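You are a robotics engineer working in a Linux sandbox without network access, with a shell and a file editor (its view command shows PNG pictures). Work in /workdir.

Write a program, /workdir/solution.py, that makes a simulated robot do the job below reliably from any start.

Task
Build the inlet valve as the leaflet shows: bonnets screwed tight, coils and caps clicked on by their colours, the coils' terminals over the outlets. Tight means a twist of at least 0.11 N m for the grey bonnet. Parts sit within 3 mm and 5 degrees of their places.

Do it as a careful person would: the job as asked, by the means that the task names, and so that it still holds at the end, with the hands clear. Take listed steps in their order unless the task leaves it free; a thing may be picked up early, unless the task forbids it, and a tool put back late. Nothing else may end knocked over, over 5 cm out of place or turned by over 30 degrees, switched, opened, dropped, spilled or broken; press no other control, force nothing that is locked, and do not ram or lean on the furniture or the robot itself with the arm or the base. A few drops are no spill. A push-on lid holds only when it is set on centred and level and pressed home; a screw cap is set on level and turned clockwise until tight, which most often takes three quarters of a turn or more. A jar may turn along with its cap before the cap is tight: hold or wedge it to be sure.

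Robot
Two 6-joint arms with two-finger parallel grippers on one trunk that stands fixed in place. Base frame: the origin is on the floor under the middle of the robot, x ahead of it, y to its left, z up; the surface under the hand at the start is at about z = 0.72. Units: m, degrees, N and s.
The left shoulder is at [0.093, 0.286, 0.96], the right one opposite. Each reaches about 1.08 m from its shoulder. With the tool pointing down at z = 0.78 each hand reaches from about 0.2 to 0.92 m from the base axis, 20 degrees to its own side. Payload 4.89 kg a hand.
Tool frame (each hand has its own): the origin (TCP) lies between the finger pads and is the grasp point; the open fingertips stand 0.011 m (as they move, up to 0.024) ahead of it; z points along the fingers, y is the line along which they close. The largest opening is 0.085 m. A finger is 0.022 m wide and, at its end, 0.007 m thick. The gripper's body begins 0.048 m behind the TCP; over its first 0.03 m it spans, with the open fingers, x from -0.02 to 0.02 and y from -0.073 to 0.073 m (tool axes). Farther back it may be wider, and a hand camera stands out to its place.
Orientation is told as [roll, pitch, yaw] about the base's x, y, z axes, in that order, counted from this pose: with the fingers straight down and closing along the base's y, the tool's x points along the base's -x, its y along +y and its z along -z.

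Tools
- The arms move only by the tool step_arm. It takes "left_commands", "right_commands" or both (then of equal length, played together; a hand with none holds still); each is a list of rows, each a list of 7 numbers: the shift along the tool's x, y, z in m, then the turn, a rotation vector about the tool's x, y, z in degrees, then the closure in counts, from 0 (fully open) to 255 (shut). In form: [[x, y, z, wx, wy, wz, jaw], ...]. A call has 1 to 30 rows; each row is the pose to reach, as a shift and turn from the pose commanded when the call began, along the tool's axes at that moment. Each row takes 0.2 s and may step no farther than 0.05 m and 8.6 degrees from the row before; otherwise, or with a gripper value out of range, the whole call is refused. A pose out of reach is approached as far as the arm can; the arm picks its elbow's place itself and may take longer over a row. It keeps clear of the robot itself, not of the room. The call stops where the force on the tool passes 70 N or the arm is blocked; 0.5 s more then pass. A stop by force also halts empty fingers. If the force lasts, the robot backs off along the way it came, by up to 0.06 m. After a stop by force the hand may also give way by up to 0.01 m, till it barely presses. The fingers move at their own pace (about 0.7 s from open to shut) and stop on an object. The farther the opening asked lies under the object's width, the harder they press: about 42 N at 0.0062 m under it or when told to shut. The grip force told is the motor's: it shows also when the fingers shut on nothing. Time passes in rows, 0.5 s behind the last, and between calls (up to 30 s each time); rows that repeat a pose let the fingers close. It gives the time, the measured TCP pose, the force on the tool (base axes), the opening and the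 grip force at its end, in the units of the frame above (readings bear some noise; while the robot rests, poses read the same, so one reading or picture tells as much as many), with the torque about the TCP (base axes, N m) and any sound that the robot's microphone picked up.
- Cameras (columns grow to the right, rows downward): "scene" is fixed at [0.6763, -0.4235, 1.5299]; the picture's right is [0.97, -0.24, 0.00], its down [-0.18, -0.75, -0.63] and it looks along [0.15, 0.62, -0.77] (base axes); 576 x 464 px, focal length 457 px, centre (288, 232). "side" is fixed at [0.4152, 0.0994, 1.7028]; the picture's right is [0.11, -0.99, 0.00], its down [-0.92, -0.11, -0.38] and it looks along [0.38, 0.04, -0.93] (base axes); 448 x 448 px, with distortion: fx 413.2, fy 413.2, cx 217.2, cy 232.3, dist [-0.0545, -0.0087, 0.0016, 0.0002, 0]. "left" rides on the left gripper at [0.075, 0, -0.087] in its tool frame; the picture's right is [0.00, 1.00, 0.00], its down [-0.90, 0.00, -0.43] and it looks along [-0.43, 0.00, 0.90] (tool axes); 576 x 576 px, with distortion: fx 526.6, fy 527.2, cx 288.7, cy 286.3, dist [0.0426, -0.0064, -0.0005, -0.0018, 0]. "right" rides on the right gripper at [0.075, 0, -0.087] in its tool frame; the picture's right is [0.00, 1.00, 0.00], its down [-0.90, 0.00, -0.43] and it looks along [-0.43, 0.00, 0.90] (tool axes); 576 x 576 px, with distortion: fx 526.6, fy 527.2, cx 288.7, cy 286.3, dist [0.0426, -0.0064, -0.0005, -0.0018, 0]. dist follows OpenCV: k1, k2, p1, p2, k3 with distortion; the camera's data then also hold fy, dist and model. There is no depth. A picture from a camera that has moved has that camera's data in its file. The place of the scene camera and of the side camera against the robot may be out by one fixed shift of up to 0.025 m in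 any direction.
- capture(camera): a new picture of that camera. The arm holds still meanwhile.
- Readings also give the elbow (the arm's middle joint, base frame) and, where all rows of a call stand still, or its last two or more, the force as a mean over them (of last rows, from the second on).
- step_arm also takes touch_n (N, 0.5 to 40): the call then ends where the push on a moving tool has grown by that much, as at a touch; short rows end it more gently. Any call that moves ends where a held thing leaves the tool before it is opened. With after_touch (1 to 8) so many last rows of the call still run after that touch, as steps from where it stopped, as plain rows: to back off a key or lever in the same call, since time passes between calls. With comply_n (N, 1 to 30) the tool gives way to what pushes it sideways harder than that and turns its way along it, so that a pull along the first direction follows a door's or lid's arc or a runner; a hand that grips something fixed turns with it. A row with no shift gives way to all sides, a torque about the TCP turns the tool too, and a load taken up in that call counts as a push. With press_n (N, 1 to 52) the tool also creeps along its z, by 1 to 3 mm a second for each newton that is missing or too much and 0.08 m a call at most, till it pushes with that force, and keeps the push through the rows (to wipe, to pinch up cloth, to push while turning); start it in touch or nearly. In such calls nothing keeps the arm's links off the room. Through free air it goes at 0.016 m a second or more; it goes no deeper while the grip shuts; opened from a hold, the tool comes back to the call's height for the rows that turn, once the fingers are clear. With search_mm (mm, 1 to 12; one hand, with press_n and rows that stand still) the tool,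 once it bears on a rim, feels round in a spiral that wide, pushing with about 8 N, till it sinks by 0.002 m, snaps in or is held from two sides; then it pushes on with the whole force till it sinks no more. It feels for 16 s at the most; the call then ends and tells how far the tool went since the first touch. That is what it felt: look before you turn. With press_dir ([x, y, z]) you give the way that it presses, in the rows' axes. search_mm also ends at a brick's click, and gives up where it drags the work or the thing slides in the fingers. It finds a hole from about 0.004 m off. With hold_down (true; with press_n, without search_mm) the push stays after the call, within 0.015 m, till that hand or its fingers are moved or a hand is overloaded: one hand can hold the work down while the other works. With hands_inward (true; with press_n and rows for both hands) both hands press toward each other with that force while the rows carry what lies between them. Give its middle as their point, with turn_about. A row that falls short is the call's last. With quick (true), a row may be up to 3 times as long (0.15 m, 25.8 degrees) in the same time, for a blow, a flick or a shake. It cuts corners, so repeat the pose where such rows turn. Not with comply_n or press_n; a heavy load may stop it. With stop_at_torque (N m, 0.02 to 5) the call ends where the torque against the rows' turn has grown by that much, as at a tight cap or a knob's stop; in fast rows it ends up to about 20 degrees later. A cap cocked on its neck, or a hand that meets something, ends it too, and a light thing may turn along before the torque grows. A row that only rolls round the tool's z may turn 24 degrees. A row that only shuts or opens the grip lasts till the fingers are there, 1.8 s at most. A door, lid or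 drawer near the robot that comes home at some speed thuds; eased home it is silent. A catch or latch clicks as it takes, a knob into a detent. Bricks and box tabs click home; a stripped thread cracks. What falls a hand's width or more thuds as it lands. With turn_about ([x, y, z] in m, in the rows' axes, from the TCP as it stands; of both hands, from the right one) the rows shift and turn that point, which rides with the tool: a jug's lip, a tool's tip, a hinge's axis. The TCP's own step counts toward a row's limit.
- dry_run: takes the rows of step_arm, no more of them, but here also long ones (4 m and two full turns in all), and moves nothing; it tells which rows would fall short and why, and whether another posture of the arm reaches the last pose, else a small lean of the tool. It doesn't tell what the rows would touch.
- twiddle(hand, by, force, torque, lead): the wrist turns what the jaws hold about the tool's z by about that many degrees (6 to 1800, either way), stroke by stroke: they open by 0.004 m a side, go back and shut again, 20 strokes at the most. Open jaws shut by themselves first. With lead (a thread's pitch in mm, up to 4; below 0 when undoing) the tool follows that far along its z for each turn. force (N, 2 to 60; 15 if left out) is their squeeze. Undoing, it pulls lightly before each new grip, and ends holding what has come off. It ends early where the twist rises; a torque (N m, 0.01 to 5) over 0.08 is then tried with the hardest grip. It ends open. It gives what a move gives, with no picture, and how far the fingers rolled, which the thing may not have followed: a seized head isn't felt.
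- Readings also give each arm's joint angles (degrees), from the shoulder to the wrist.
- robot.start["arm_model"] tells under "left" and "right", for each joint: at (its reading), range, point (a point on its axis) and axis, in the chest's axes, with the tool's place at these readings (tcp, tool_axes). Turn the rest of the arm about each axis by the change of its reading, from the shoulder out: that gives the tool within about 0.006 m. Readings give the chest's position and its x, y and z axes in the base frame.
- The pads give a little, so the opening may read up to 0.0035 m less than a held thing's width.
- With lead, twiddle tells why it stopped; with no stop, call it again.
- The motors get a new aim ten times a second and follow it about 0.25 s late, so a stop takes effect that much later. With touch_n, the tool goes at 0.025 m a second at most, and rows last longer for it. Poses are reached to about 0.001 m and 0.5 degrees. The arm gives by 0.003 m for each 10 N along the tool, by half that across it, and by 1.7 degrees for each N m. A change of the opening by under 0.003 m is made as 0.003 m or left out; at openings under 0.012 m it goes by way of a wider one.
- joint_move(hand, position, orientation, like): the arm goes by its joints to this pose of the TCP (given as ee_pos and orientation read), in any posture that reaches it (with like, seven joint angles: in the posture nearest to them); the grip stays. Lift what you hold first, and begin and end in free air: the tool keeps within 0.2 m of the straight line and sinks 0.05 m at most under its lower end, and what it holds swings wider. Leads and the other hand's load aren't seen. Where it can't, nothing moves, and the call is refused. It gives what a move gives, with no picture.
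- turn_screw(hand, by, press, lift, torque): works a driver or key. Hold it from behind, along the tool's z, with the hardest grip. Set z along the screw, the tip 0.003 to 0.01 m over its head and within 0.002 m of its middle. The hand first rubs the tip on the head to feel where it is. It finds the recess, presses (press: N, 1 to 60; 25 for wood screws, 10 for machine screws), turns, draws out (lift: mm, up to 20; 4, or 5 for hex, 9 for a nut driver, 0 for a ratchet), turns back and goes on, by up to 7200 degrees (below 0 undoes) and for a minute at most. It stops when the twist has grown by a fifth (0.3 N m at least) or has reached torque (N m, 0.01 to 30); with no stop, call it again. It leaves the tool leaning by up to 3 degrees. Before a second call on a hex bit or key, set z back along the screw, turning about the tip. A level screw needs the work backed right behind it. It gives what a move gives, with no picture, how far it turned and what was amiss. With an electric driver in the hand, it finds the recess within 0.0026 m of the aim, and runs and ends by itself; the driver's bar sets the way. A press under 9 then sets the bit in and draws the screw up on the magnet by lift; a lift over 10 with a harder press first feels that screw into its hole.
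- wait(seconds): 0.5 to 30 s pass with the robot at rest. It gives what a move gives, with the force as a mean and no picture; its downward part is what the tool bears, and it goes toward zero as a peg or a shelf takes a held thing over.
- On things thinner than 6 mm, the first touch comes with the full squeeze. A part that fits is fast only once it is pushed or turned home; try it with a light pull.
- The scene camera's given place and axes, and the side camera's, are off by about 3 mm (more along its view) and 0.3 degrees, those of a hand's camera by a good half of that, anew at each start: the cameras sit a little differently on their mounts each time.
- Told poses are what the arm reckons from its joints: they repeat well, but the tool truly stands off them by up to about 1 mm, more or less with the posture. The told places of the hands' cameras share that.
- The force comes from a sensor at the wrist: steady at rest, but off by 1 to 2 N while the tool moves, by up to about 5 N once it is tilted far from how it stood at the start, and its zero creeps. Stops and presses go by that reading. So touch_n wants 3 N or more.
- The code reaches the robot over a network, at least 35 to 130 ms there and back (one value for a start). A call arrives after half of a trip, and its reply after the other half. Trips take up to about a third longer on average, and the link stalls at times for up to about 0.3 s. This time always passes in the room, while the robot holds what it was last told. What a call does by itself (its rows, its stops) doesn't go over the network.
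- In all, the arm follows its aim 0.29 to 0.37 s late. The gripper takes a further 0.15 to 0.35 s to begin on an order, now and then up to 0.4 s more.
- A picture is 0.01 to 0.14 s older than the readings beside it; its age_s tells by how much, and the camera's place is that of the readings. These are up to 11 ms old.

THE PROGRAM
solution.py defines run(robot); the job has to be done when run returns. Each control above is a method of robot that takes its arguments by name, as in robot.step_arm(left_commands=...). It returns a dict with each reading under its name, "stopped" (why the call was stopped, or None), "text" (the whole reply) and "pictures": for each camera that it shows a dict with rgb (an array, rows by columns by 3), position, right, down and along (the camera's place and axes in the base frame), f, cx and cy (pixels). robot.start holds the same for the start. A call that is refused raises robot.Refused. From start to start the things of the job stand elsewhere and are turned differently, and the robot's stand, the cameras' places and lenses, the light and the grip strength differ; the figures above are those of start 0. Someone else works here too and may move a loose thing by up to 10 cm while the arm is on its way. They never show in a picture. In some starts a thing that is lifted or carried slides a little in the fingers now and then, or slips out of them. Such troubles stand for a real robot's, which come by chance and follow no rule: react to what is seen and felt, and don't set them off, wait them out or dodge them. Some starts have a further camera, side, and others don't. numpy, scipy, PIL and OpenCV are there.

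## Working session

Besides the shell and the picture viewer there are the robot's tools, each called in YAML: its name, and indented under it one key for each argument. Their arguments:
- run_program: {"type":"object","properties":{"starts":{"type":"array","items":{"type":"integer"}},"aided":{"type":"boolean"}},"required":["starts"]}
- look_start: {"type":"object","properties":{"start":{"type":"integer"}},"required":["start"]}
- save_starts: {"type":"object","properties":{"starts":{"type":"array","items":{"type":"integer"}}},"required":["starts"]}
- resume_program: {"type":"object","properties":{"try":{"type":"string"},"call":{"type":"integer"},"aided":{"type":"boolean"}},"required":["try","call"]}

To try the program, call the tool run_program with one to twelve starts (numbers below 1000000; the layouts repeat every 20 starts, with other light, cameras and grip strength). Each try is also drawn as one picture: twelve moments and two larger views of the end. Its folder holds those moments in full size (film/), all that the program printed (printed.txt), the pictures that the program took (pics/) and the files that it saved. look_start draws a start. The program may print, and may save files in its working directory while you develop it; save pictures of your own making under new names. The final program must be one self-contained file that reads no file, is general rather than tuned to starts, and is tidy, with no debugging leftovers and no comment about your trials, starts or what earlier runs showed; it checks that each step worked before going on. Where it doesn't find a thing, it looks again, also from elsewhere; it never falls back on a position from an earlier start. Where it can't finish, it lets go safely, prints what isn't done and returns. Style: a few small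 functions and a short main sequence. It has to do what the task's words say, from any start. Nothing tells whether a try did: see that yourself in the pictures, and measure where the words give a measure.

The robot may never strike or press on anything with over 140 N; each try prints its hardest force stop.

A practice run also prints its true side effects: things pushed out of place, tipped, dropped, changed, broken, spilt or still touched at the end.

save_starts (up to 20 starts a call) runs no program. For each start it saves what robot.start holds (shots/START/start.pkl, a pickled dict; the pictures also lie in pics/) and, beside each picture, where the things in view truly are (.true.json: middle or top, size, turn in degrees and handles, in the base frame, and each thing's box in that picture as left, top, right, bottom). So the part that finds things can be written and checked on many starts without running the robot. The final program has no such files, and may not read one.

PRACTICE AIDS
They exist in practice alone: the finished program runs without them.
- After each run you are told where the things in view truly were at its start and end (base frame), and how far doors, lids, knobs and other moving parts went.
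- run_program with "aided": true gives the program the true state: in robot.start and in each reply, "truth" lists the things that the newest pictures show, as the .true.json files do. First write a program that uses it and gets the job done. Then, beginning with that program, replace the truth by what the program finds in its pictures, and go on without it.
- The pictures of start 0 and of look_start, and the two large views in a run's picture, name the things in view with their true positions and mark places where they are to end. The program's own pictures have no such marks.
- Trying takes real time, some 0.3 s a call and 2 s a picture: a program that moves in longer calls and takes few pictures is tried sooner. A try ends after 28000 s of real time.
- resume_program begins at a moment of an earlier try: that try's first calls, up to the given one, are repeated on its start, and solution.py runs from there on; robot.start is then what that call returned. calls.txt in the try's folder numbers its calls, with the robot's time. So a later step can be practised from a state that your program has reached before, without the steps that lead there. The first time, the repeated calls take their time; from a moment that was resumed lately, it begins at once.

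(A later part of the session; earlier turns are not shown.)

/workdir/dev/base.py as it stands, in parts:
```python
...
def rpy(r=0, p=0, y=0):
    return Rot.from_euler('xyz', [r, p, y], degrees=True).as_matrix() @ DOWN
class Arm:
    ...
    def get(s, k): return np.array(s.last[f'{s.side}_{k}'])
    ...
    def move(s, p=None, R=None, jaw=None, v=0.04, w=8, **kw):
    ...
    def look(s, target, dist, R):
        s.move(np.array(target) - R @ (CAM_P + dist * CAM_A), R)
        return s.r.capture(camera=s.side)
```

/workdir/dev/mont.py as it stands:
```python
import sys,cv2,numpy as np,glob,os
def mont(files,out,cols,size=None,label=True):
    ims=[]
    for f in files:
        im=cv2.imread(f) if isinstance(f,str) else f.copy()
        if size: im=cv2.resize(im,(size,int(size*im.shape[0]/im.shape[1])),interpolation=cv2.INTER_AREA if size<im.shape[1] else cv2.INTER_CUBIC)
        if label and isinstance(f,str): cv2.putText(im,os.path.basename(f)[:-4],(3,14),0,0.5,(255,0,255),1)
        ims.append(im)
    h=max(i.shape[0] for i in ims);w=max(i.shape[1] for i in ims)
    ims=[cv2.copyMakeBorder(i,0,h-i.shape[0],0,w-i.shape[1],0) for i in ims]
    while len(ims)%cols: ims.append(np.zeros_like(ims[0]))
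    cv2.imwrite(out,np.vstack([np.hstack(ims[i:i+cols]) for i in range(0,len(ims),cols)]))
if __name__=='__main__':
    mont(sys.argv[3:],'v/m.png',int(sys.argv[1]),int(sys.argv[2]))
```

View /workdir/v/m1.png

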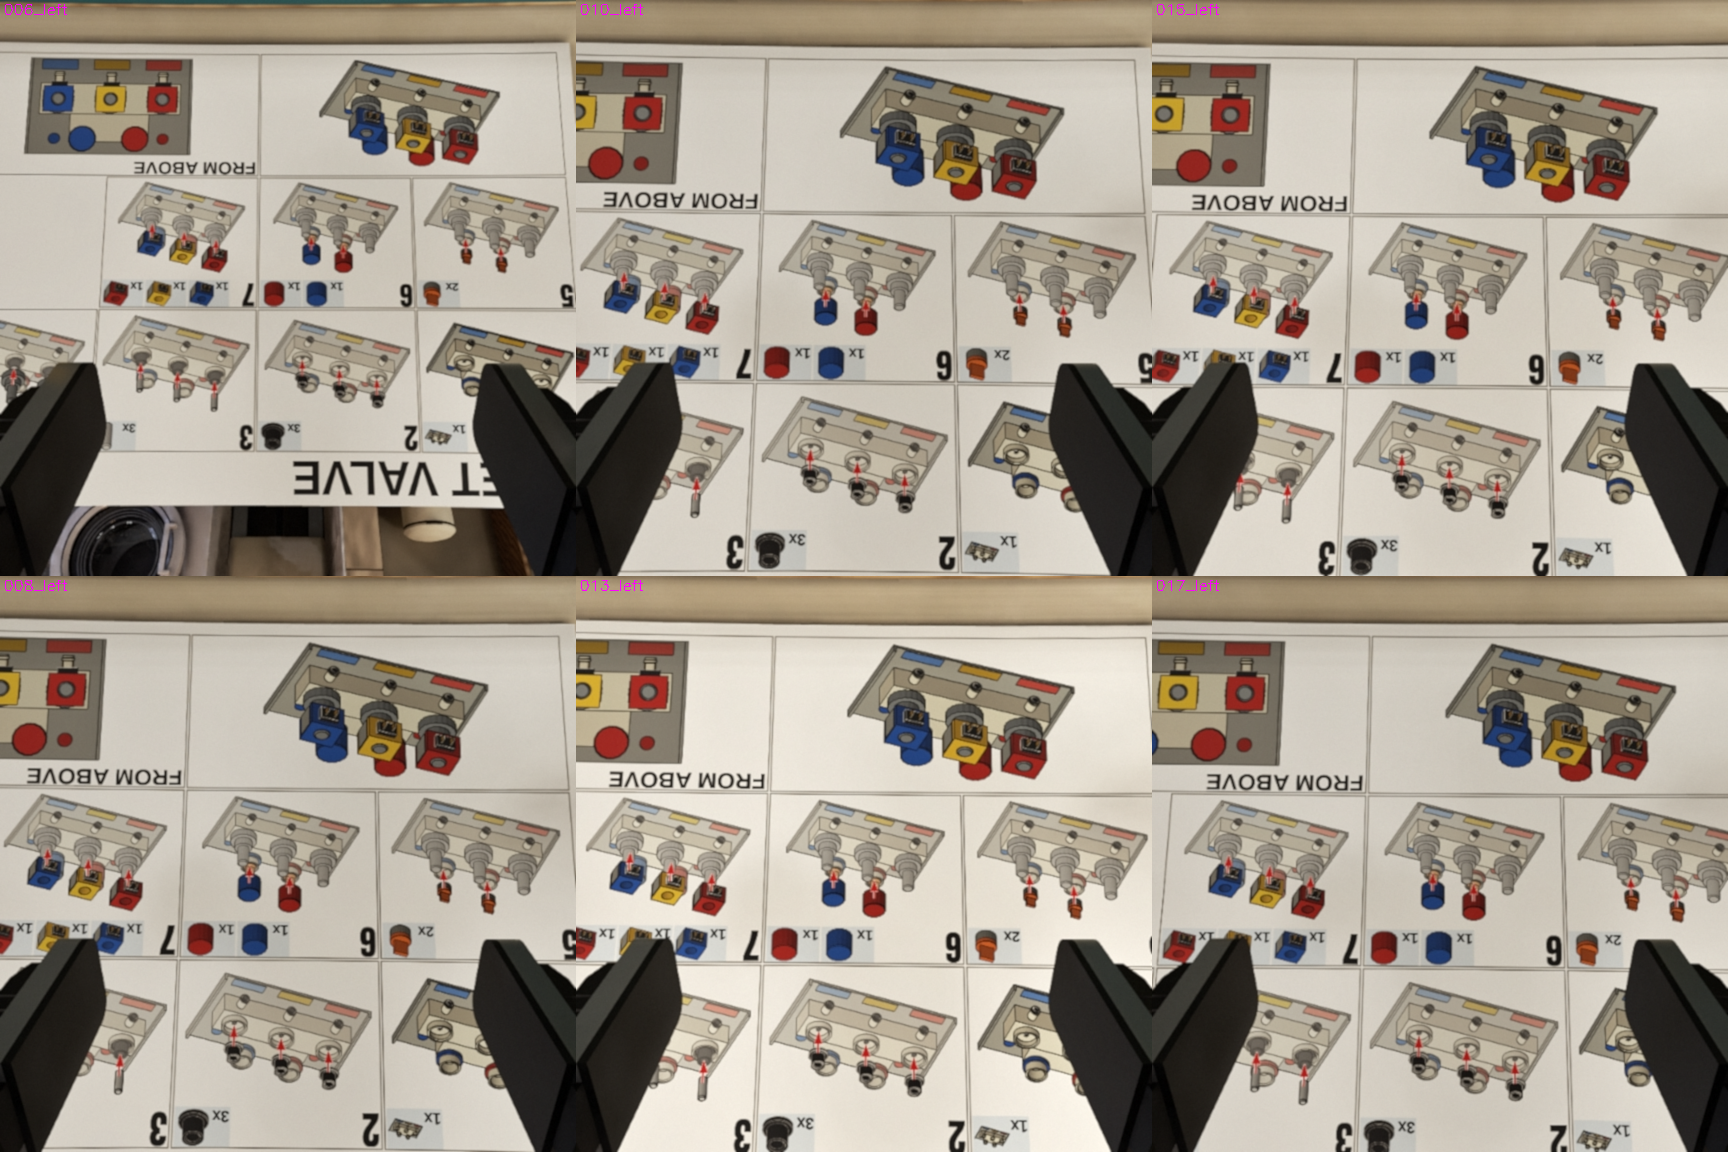

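View /workdir/v/m.png

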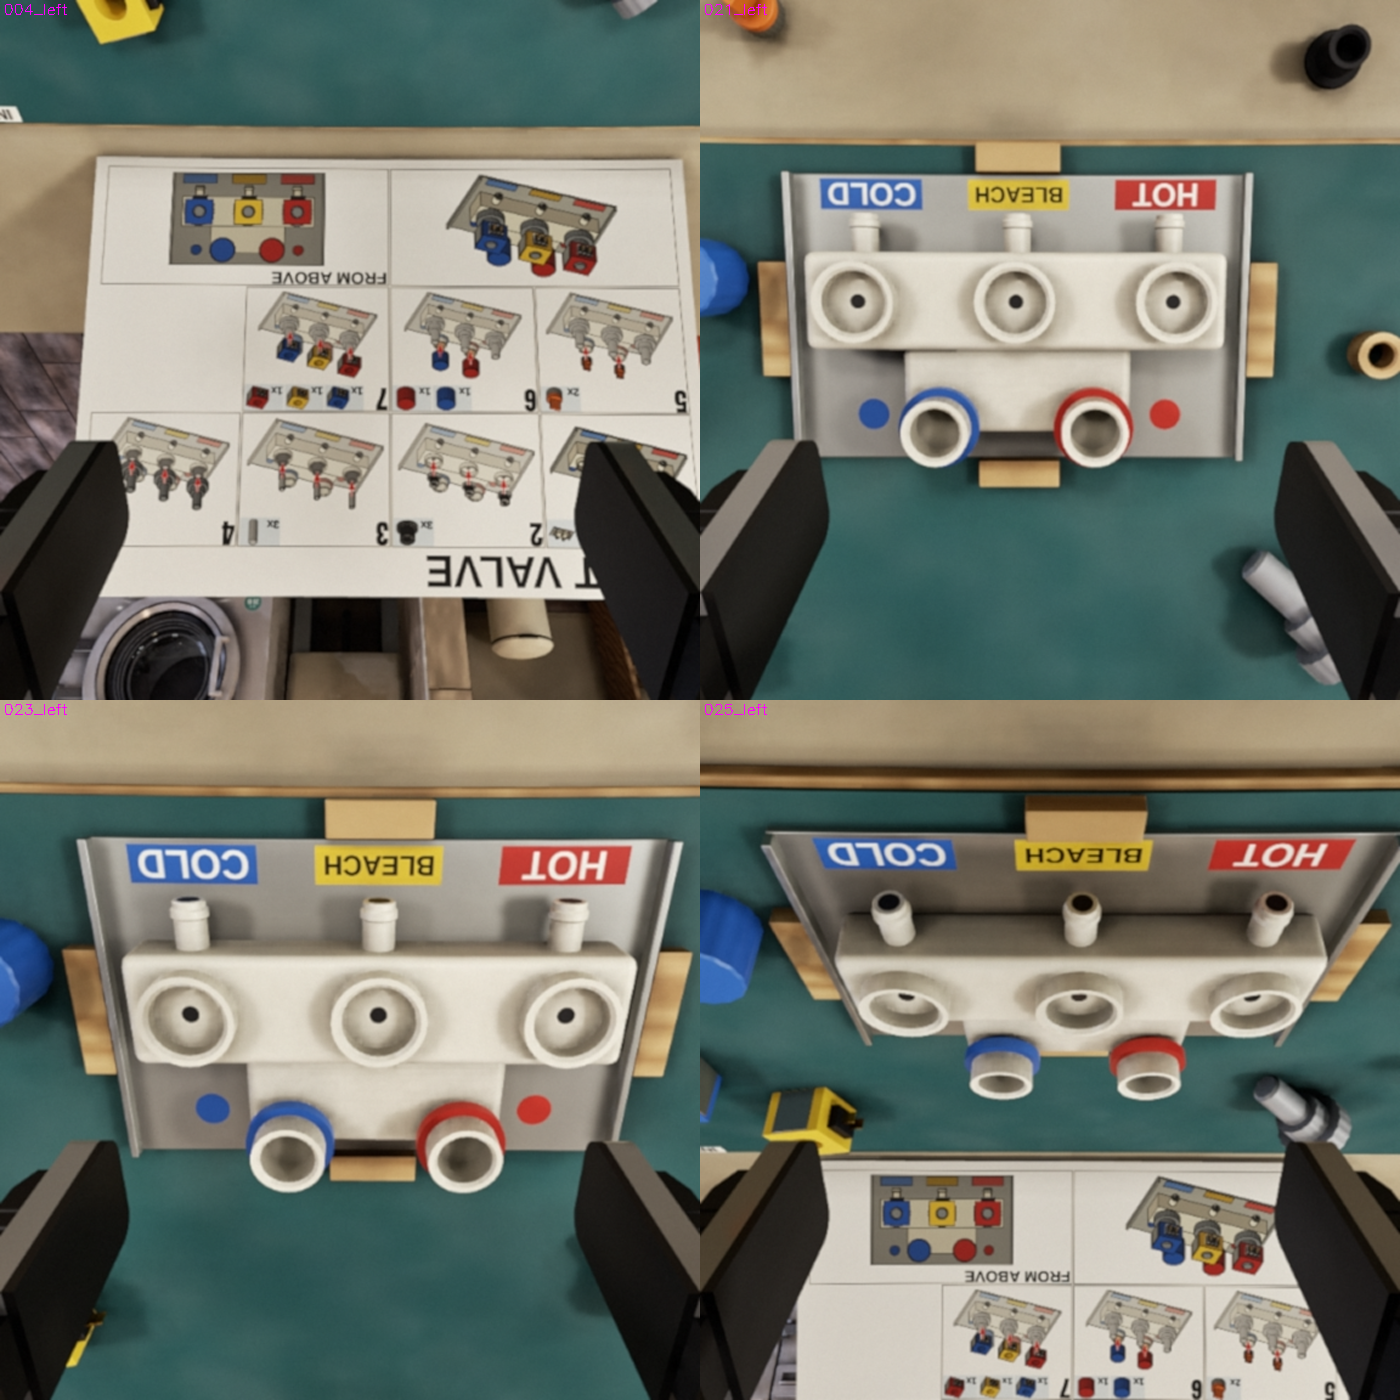

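```bash
cd /workdir; python3 - <<'E'
import re
s=open('dev/base.py').read()
s=s.replace("""        return s.r.capture(camera=s.side)""","""        s.last = s.r.wait(seconds=0.5)
        return s.r.capture(camera=s.side)""")
open('dev/base.py','w').write(s)
E
cat dev/base.py > solution.py; cat >> solution.py <<'E'
def run(robot):
    L, R = Arm(robot, 'left'), Arm(robot, 'right')
    t0=time.time()
    R.move([0.55,-0.35,1.0])
    L.move([0.78,0.09,0.92])
    for i in range(4):
        print(L.p, L.get('orientation')); L.last=robot.wait(seconds=0.5)
    for z in (0.92, 0.84):
        for yaw in (-135,-45,45,135)[::1 if z>0.9 else -1]:
            L.move([0.785,0.09,z], rpy(0,0,yaw)); L.last=robot.wait(seconds=0.5); robot.capture(camera='left')
            print(L.p, L.get('orientation'), L.get('joint angles'))
    L.move([0.7,0.2,0.9], rpy())
    print('t',time.time()-t0)
    L.look([0.554,0.187,0.735], 0.14, rpy(0,-28,0))
    L.look([0.554,0.187,0.735], 0.16, rpy(0,20,0))
    L.move(L.p+[0,0,0.05])
    L.look([0.591,0.361,0.729], 0.15, rpy(0,20,0))
    L.look([0.591,0.361,0.729], 0.14, rpy(0,-28,0))
    L.move(L.p+[0,0,0.1])
    L.look([0.888,0.312,0.754], 0.18, rpy(0,10,0))
    L.look([0.888,0.312,0.754], 0.16, rpy(0,-35,0))
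    L.move(L.p+[0,0,0.1])
    L.look([0.838,0.515,0.734], 0.17, rpy(0,20,0))
    L.look([0.838,0.515,0.734], 0.17, rpy(0,0,130))
    L.look([0.838,0.515,0.734], 0.17, rpy(0,-28,130))
    L.move(L.p+[0,0,0.1]); L.move([0.6,0.45,0.9], rpy())
    R.last=L.last
    for p,yaw in (([0.669,-0.01,0.733],56),([0.669,-0.01,0.733],-34),([0.735,-0.144,0.742],0),([0.891,-0.182,0.741],0),([0.891,-0.182,0.741],90)):
        R.look(p, 0.17, rpy(0,15,yaw))
        R.look(p, 0.16, rpy(0,-30,yaw))
        R.move(R.p+[0,0,0.07])
    print('t',time.time()-t0)
    R.move([0.58,-0.1,0.8],rpy())
    for jaw in (0,60,120,160,200,225,255):
        R.move([0.58,-0.1,0.755],rpy(),jaw=jaw); R.move(); R.last=robot.wait(seconds=0.5)
        if jaw in (160,225,255): robot.capture(camera='right')
        R.move([0.58,-0.1,0.72],rpy(),v=0.002,touch_n=4)
        print(jaw, R.get('grip_width'), R.p, R.get('wrist_force'), R.last['t'])
    print('t',time.time()-t0)
E
```

```text
(no output)
```

run_program:
  starts: [0]
  aided: true

```text
start 0: the program ran to its end; ended at 177 s after 130 calls; force stops 0; side effects: none; picture: runs/003_start0/film.png
truly, at the start (base frame, m): black diaphragm middle [0.687, 0.236, 0.729], turned -155.0 degrees; steel plunger middle [0.554, 0.187, 0.735], turned 11.0 degrees; black diaphragm middle [0.69, 0.328, 0.729], turned 68.0 degrees; steel plunger middle [0.766, 0.419, 0.743], turned 2.0 degrees; black diaphragm middle [0.591, 0.361, 0.729], turned 114.0 degrees; steel plunger middle [0.746, 0.322, 0.743], turned 75.0 degrees; orange inlet strainer middle [0.739, -0.192, 0.741], turned 63.0 degrees; orange inlet strainer middle [0.669, -0.01, 0.733], turned 146.0 degrees; grey bonnet middle [0.925, 0.225, 0.742], turned -40.0 degrees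; red coil middle [0.891, -0.182, 0.741], turned -90.0 degrees; grey bonnet middle [0.888, 0.312, 0.754], turned -90.0 degrees; yellow coil middle [0.946, -0.046, 0.741], turned -166.0 degrees; grey bonnet middle [0.838, 0.515, 0.734], turned -140.0 degrees; blue coil middle [0.891, -0.112, 0.741], turned -90.0 degrees; red inlet cap middle [0.735, -0.144, 0.742], turned 70.0 degrees; blue inlet cap middle [0.781, -0.037, 0.742], turned -80.0 degrees
truly, at the end (base frame, m): black diaphragm middle [0.687, 0.236, 0.729], turned -155.0 degrees; steel plunger middle [0.554, 0.187, 0.735], turned 11.0 degrees; black diaphragm middle [0.69, 0.328, 0.729], turned 68.0 degrees; steel plunger middle [0.766, 0.419, 0.743], turned 2.0 degrees; black diaphragm middle [0.591, 0.361, 0.729], turned 114.0 degrees; steel plunger middle [0.746, 0.322, 0.743], turned 75.0 degrees; orange inlet strainer middle [0.739, -0.192, 0.741], turned 63.0 degrees; orange inlet strainer middle [0.669, -0.01, 0.733], turned 146.0 degrees; grey bonnet middle [0.925, 0.225, 0.742], turned -40.0 degrees; red coil middle [0.891, -0.182, 0.741], turned -90.0 degrees; grey bonnet middle [0.888, 0.312, 0.754], turned -90.0 degrees; yellow coil middle [0.946, -0.046, 0.741], turned -166.0 degrees; grey bonnet middle [0.838, 0.515, 0.734], turned -140.0 degrees; blue coil middle [0.891, -0.112, 0.741], turned -90.0 degrees; red inlet cap middle [0.735, -0.144, 0.742], turned 70.0 degrees; blue inlet cap middle [0.781, -0.037, 0.742], turned -80.0 degrees
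.   0.1 -0.1]
[0.7792 0.09   0.92  ] [0. 0. 0.]
[0.7792 0.09   0.9199] [0. 0. 0.]
[0.7792 0.09   0.9199] [0. 0. 0.]
[0.7857 0.0901 0.9207] [-1.000e-01 -1.000e-01 -1.349e+02] [  14.8   45.9    0.    57.8  103.6   90.  -120.2]
[0.785  0.0904 0.9197] [  0.   -0.1 -45. ] [ 14.8  45.7   0.   58.3 104.1  90.  -30.3]
[0.7851 0.0902 0.92  ] [ 0.1 -0.1 44.7] [ 14.8  45.8   0.   58.1 103.9  90.1  59.5]
[0.7849 0.089  0.92  ] [ 1.000e-01 -1.000e-01  1.352e+02] [ 14.9  45.9   0.   57.9 103.7  90.  150. ]
[0.7852 0.0905 0.8398] [-1.000e-01  2.000e-01  1.352e+02] [ 14.7  49.7   0.   63.4 113.3  90.  149.9]
[0.7853 0.0898 0.8401] [-0.1 -0.1 44.8] [ 14.8  49.7   0.   63.2 113.1  90.   59.6]
[0.7848 0.0898 0.8404] [ -0.2  -0.2 -44.8] [ 14.7  49.6   0.   63.3 113.   89.8 -30.1]
[0.7849 0.0899 0.8396] [   0.    0. -135.] [  14.8   49.8    0.    63.2  112.9   90.  -120.1]
t 35.196385622024536
t 103.1952075958252
STOP stopped in row 16 (right hand): the force on the tool changed by as much as was asked; the commanded pose now lies on the row's line, as far along as the tool got
0 0.0852 [ 0.5803 -0.0997  0.7311] [ 0.7 -0.4  0.7] 140.1
STOP stopped in row 11 (right hand): the force on the tool changed by as much as was asked; the commanded pose now lies on the row's line, as far along as the tool got
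60 0.0652 [ 0.58   -0.0999  0.7377] [0.2 0.6 0.7] 146.6
STOP stopped in row 9 (right hand): the force on the tool changed by as much as was asked; the commanded pose now lies on the row's line, as far along as the tool got
120 0.0452 [ 0.5796 -0.1004  0.7417] [0.4 0.1 1.5] 152.7
STOP stopped in row 8 (right hand): the force on the tool changed by as much as was asked; the commanded pose now lies on the row's line, as far along as the tool got
160 0.0324 [ 0.5806 -0.1     0.7434] [ 0.2 -0.4  1. ] 158.8
STOP stopped in row 8 (right hand): the force on the tool changed by as much as was asked; the commanded pose now lies on the row's line, as far along as the tool got
200 0.0184 [ 0.5794 -0.0998  0.7442] [0.3 0.1 0.8] 164.7
STOP stopped in row 8 (right hand): the force on the tool changed by as much as was asked; the commanded pose now lies on the row's line, as far along as the tool got
225 0.0104 [ 0.58   -0.0999  0.7442] [-0.8  0.   1.2] 170.6
STOP stopped in row 8 (right hand): the force on the tool changed by as much as was asked; the commanded pose now lies on the row's line, as far along as the tool got
255 0.0 [ 0.5797 -0.1001  0.7437] [0.6 0.4 0.5] 176.6
t 137.12701797485352
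```

```bash
cd /workdir; P=runs/003_start0/pics; ls $P/*.png | xargs -n1 basename | tr '\n' ' '; python3 - <<'E'
import sys,glob,cv2
sys.path.insert(0,'dev')
from mont import mont
f=sorted(glob.glob('runs/003_start0/pics/*.png'))[4:]
mont(f[:8]+f[-3:],'v/m1.png',4,400)
ims=[cv2.resize(cv2.imread(x)[::-1,::-1][168:408,168:408],(400,400),interpolation=cv2.INTER_CUBIC) for x in f[8:-3]]
mont(ims,'v/m.png',5)
E
```

```text
000_left.png 000_right.png 000_scene.png 000_side.png 011_left.png 015_left.png 018_left.png 022_left.png 025_left.png 029_left.png 033_left.png 036_left.png 041_left.png 045_left.png 049_left.png 053_left.png 058_left.png 061_left.png 066_left.png 070_left.png 073_left.png 080_right.png 083_right.png 088_right.png 092_right.png 097_right.png 100_right.png 105_right.png 108_right.png 113_right.png 116_right.png 137_right.png 148_right.png 153_right.png 
```

View /workdir/v/m.png

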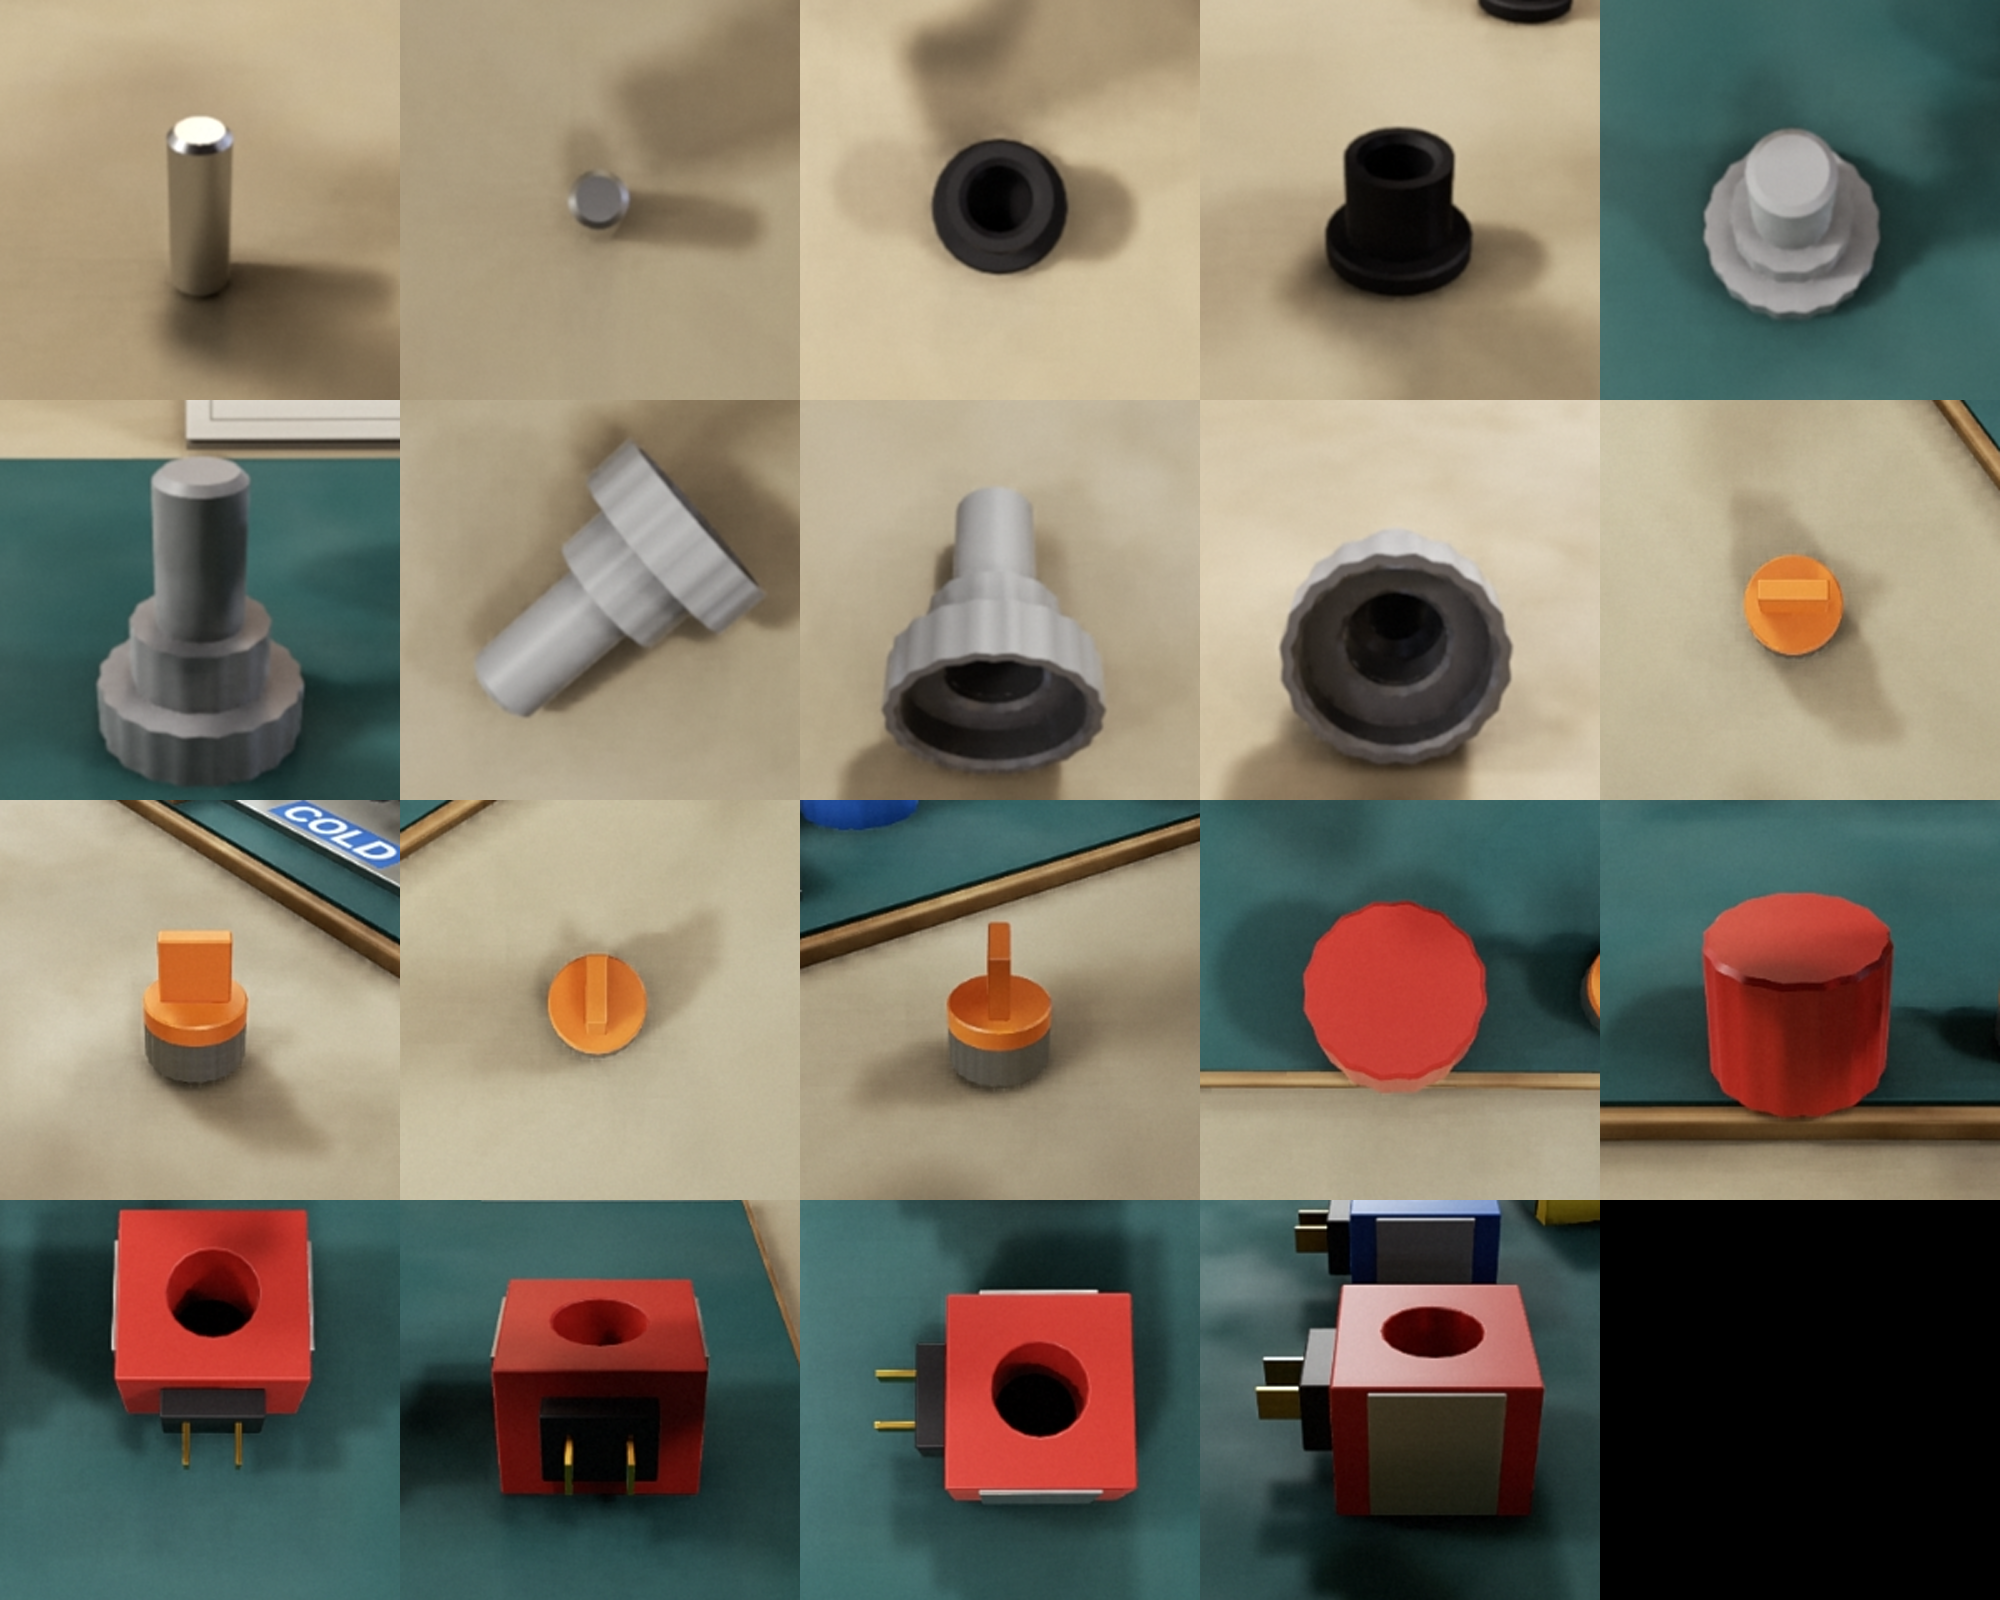

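View /workdir/v/m1.png

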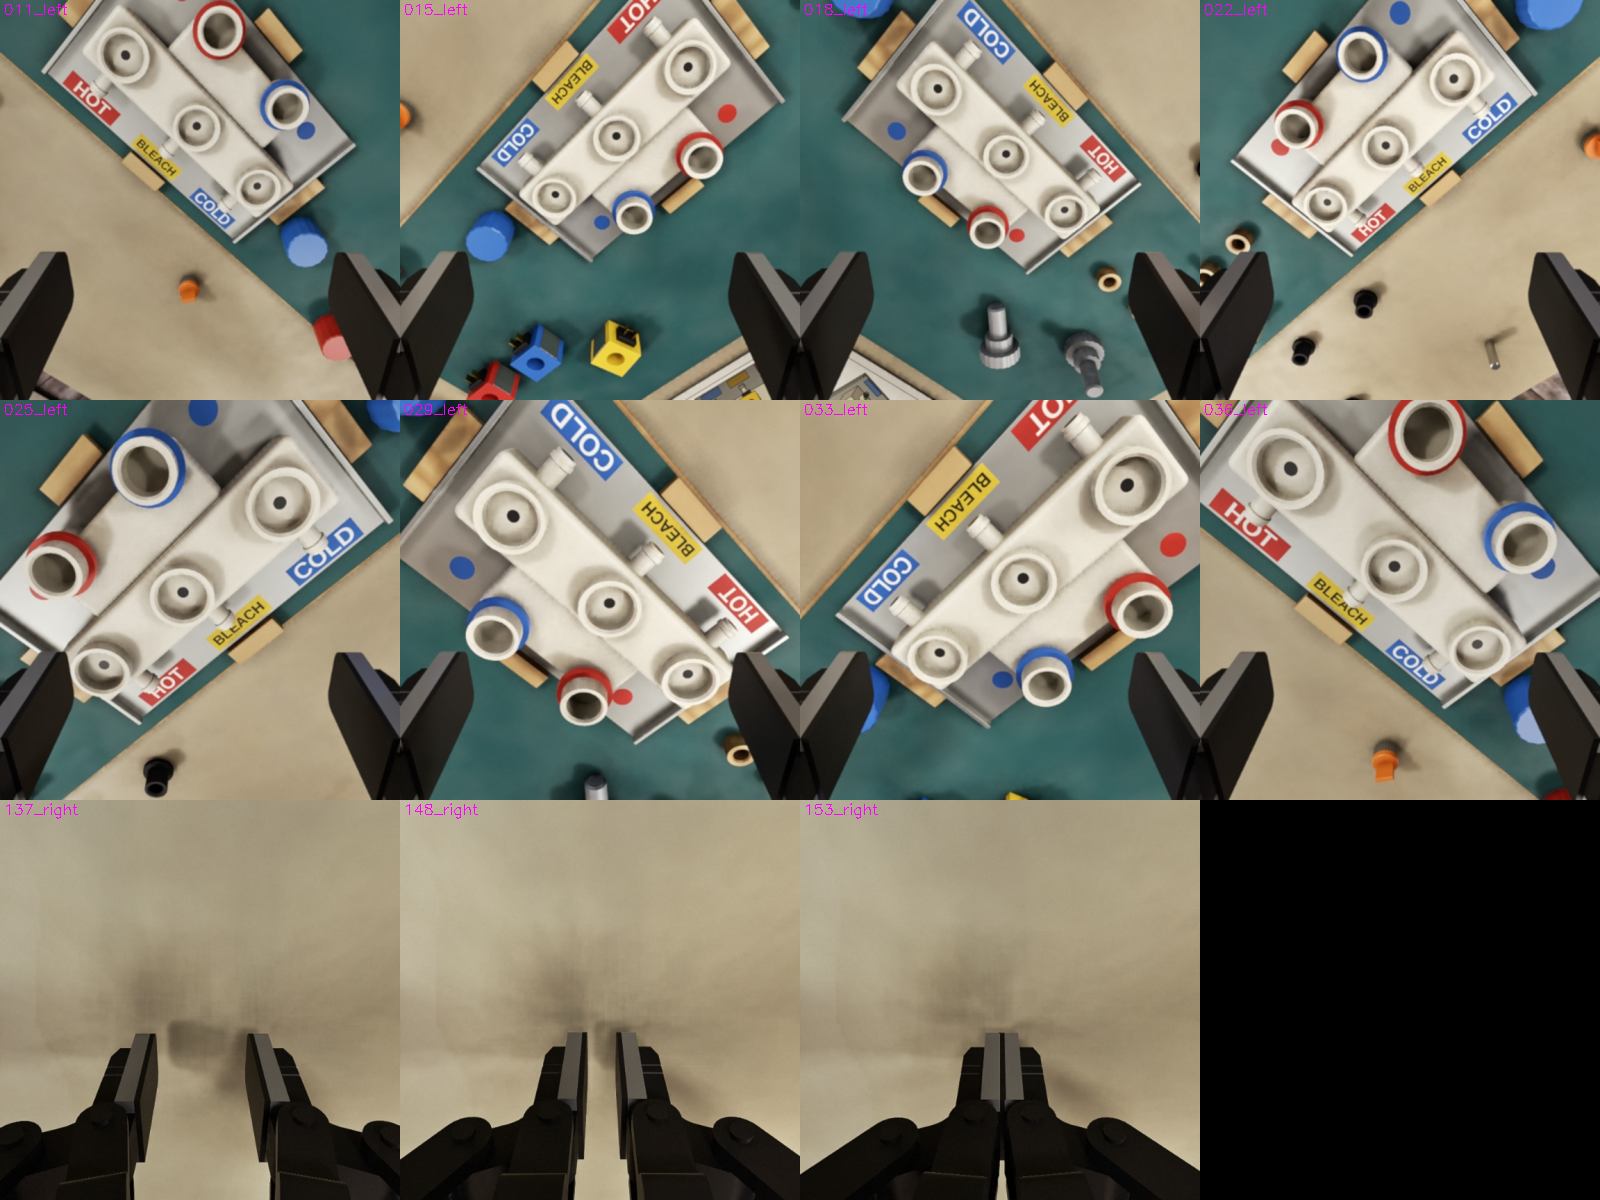

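```bash
cd /workdir; python3 dev/mont.py 5 400 $(for i in $(seq 0 19); do echo shots/$i/pics/000_left.png; done)
```

```text
(no output)
```

View /workdir/v/m.png

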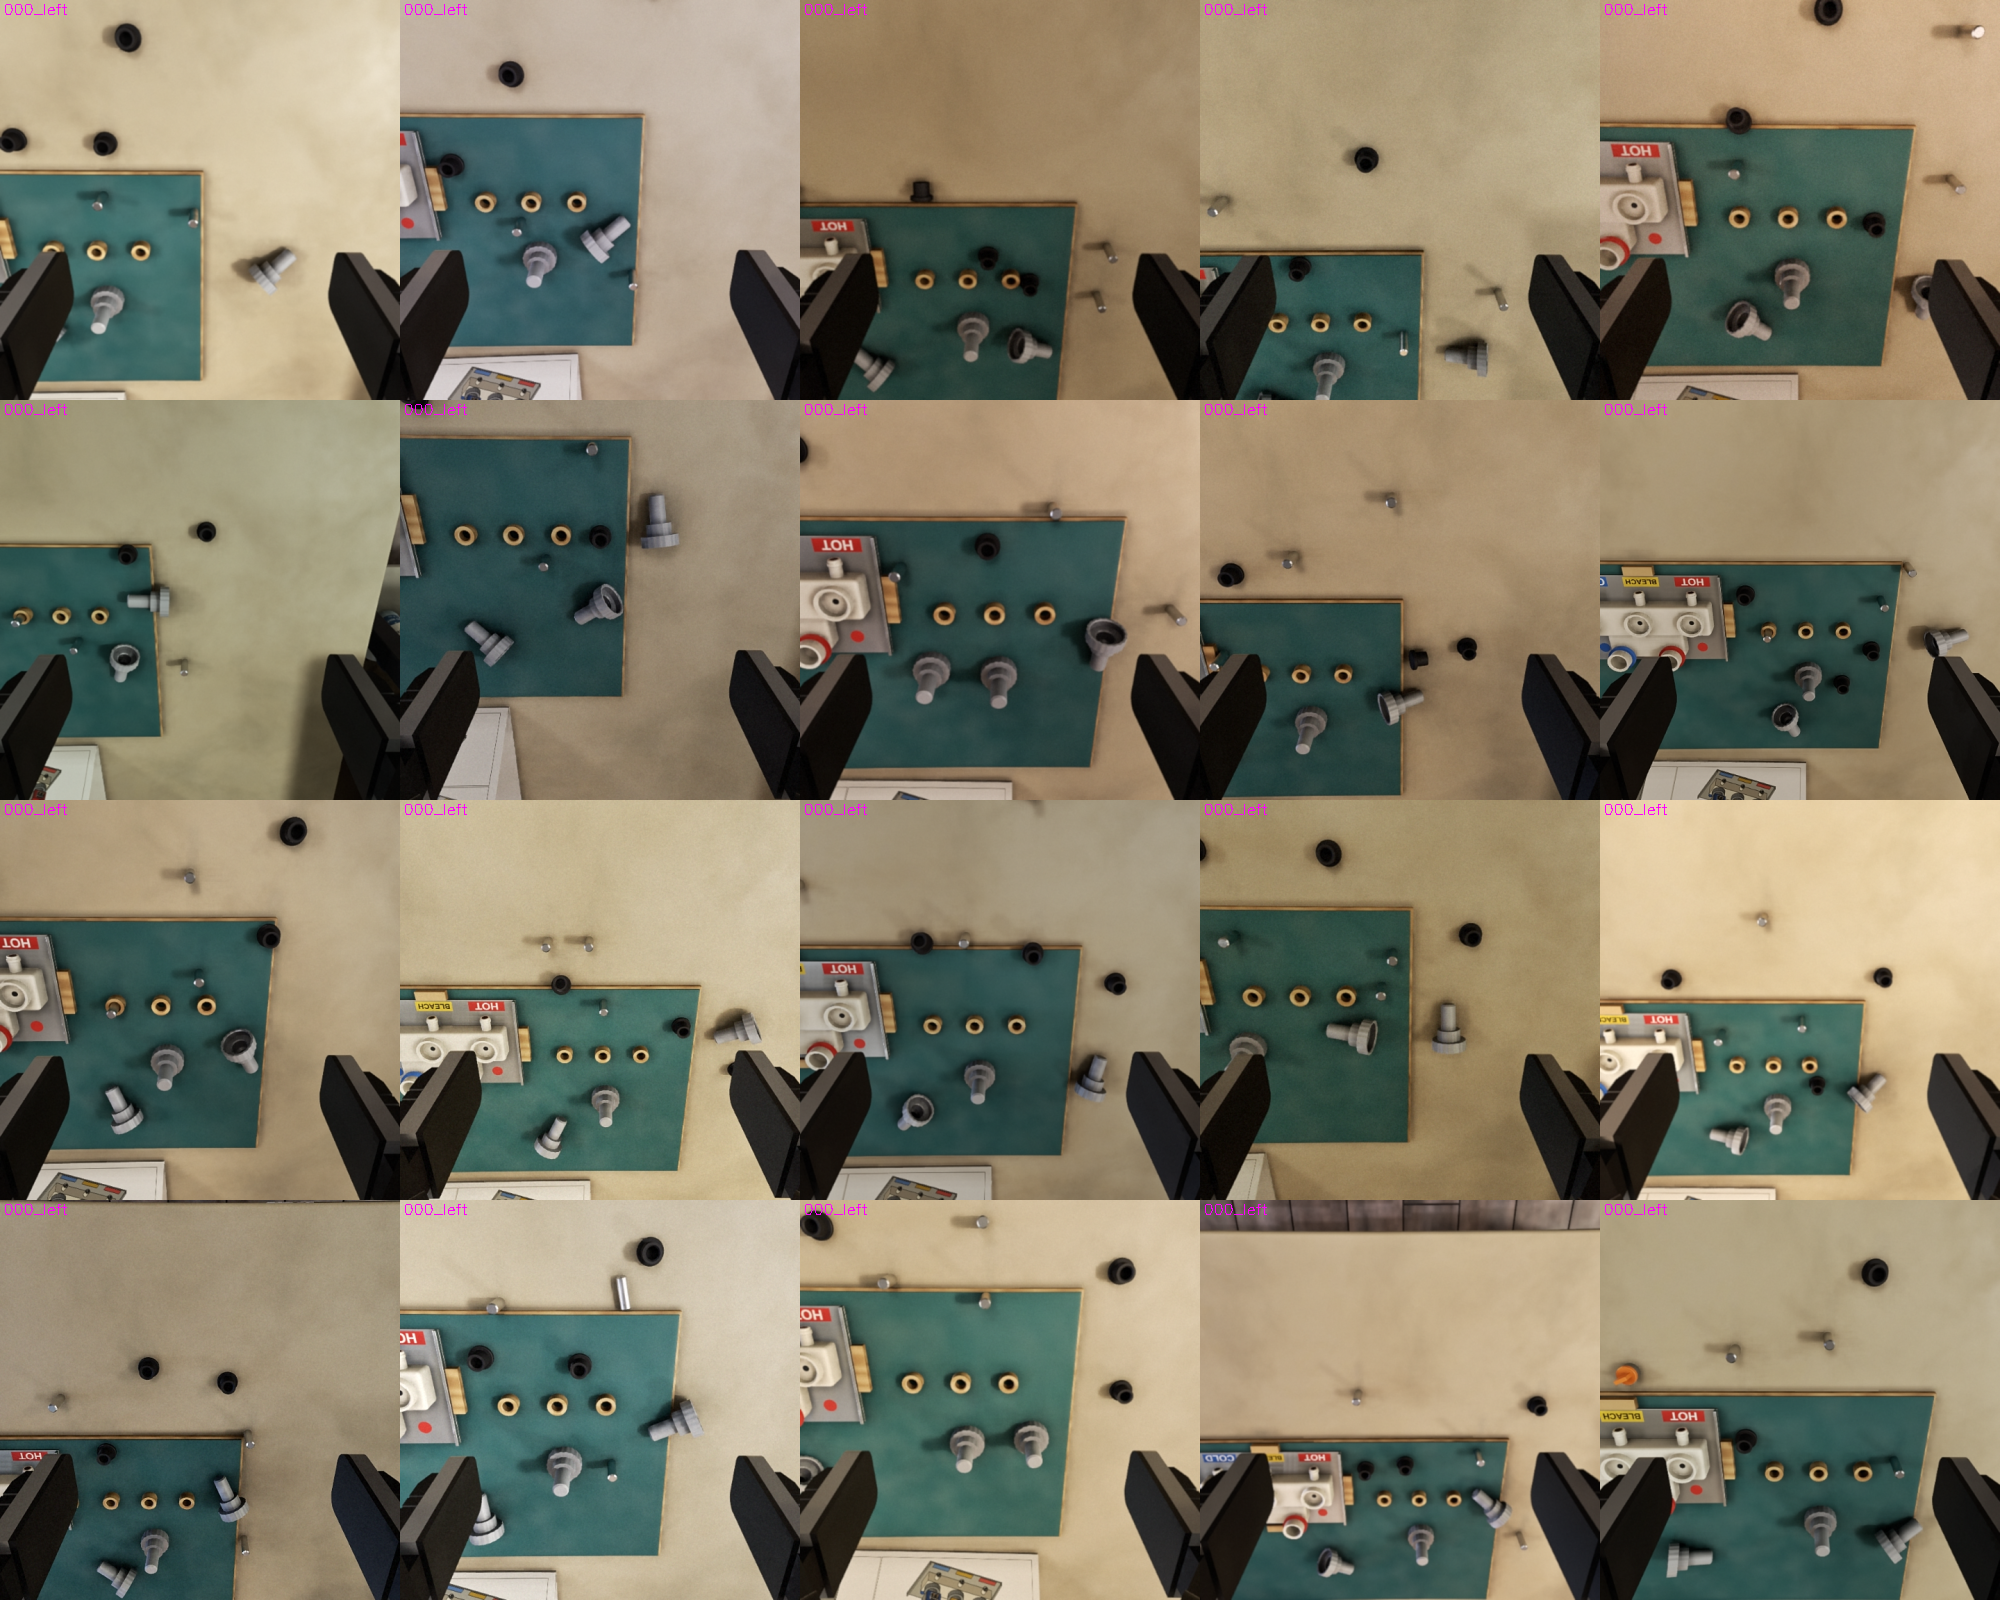

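```bash
cd /workdir; cat > dev/util.py <<'E'
import json,glob,os,sys,pickle,numpy as np,cv2
sys.path.insert(0,'/workdir/dev')
from mont import mont
from scipy.spatial.transform import Rotation as Rot
np.set_printoptions(precision=4,suppress=True,linewidth=170)
def load(f):
    d=json.load(open(f[:-4]+'.json'))
    d={k:(np.array(v) if isinstance(v,list) else v) for k,v in d.items()}
    d['rgb']=cv2.imread(f)[:,:,::-1].copy(); return d
class V:
    def __init__(s,p):
        s.K=np.array([[p['f'],0,p['cx']],[0,p.get('fy',p['f']),p['cy']],[0,0,1]])
        s.rgb=cv2.undistort(p['rgb'],s.K,np.array(p.get('dist',np.zeros(5)),float))
        s.R0=Rot.from_matrix(np.c_[p['right'],p['down'],p['along']]).as_matrix(); s.p0=np.array(p['position']); s.cal(np.zeros(6))
    def cal(s,c):
        s.p=s.p0+s.R0@c[:3]; s.R=s.R0@Rot.from_rotvec(c[3:6]).as_matrix(); return s
    def proj(s,P):
        q=(np.asarray(P)-s.p)@s.R@s.K.T; return q[...,:2]/q[...,2:]
    def ray(s,uv):
        uv=np.asarray(uv,float); d=np.concatenate([uv,np.ones(uv.shape[:-1]+(1,))],-1)@np.linalg.inv(s.K).T@s.R.T; return d/np.linalg.norm(d,axis=-1,keepdims=True)
    def hit(s,uv,z):
        d=s.ray(uv); return s.p+d*((z-s.p[2])/d[...,2:])
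    def ortho(s,x0,x1,y0,y1,z,res):
        X,Y=np.meshgrid(np.arange(x1,x0,-res),np.arange(y1,y0,-res),indexing='ij')
        uv=s.proj(np.stack([X,Y,X*0+z],-1)).astype(np.float32)
        return cv2.remap(s.rgb,uv,None,cv2.INTER_CUBIC)
def truth(s):
    th={}
    for f in glob.glob(f'/workdir/shots/{s%20}/pics/*.true.json'):
        for t in json.load(open(f))['things']: th[(t['name'],tuple(t['centre']))]=t
    return list(th.values())
E
cat > dev/m1.py <<'E'
from util import *
from scipy.optimize import least_squares
from scipy.ndimage import map_coordinates
fs=sorted(glob.glob('runs/003_start0/pics/*.png'))[4:12]+[f'runs/002_start0/pics/0{i}_left.png' for i in (21,23,25)]
vs=[V(load(f)) for f in fs]
obs=[]
for i,v in enumerate(vs[:-1]):
    g=cv2.GaussianBlur(v.rgb.mean(2).astype(np.float32),(0,0),3)
    for k,y in enumerate((0.147,0.087,0.027)):
        uv=v.proj([0.786,y,0.757]).astype(int)
        w=g[uv[1]-22:uv[1]+22,uv[0]-22:uv[0]+22]
        a=np.unravel_index(w.argmin(),w.shape); c=uv-22+a[::-1]
        w=v.rgb.mean(2)[c[1]-14:c[1]+15,c[0]-14:c[0]+15]; m=w<(w.min()+np.percentile(w,75))/2
        n,l=cv2.connectedComponents(m.astype(np.uint8)); yy,xx=np.nonzero(l==l[14,14])
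        obs.append((i,k,c+[xx.mean()-14,yy.mean()-14]))
def res(x):
    for v in vs: v.cal(x[:6])
    return np.r_[np.concatenate([vs[i].proj(x[6+3*k:9+3*k])-uv for i,k,uv in obs if i<8]),x[:3]/0.004,x[3:6]/0.008]
x=np.r_[np.zeros(6),[0.786,.147,.757,.786,.087,.757,.786,.027,.757]]
r=least_squares(res,x); print(r.x[:3]*1e3,np.degrees(r.x[3:6]),r.x[6:].reshape(3,3)); print(r.fun[:-6].reshape(-1,6).round(2))
res(r.x); print([ (vs[i].proj(r.x[6+3*k:9+3*k])-uv).round(1) for i,k,uv in obs if i>=8])
np.save('dev/cal0.npy',r.x)
im=vs[8].ortho(0.71,0.87,-0.03,0.2,0.731,0.000125)[:,:,::-1].copy()
for x in np.arange(0.71,0.87,0.01): r_=int(round((0.87-x)/0.000125)); cv2.line(im,(0,r_),(2000,r_),(255,0,255),1); cv2.putText(im,f'{x*1000:.0f}',(0,r_),0,0.5,(0,255,255))
for y in np.arange(-0.03,0.2,0.01): r_=int(round((0.2-y)/0.000125)); cv2.line(im,(r_,0),(r_,2000),(255,0,255),1); cv2.putText(im,f'{y*1000:.0f}',(r_,12),0,0.5,(0,255,255))
cv2.imwrite('v/m.png',im)
E
python3 dev/m1.py
```

```text
[  3.3942 -10.4152  -7.7395] [-1.465  -0.3868 -0.248 ] [[0.7867 0.1593 0.7435]
 [0.7842 0.098  0.747 ]
 [0.7888 0.0295 0.7415]]
[[ 12.29   3.05   4.6    1.88  -4.09   7.4 ]
 [  9.97  -7.57 -15.86   2.26  -8.04   2.79]
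 [-10.44 -11.17   0.99  -3.74  -5.14  -0.76]
 [ 12.85  -3.45   7.34  11.75   1.11   4.04]
 [ -8.95   8.75 -16.11  -2.71  -3.9    8.26]
 [  8.7   -0.37   0.07  -4.77  -4.03   1.45]
 [  8.75  -3.61   5.09   4.68  -8.2   -1.03]
 [  6.58   4.73  -2.9   -4.7    8.   -17.9 ]]
[array([16. ,  4.7]), array([-0.1, 18.2]), array([-3.1,  6. ]), array([8.1, 1.8]), array([ 10.3, -19.9]), array([-7., -1.])]
```

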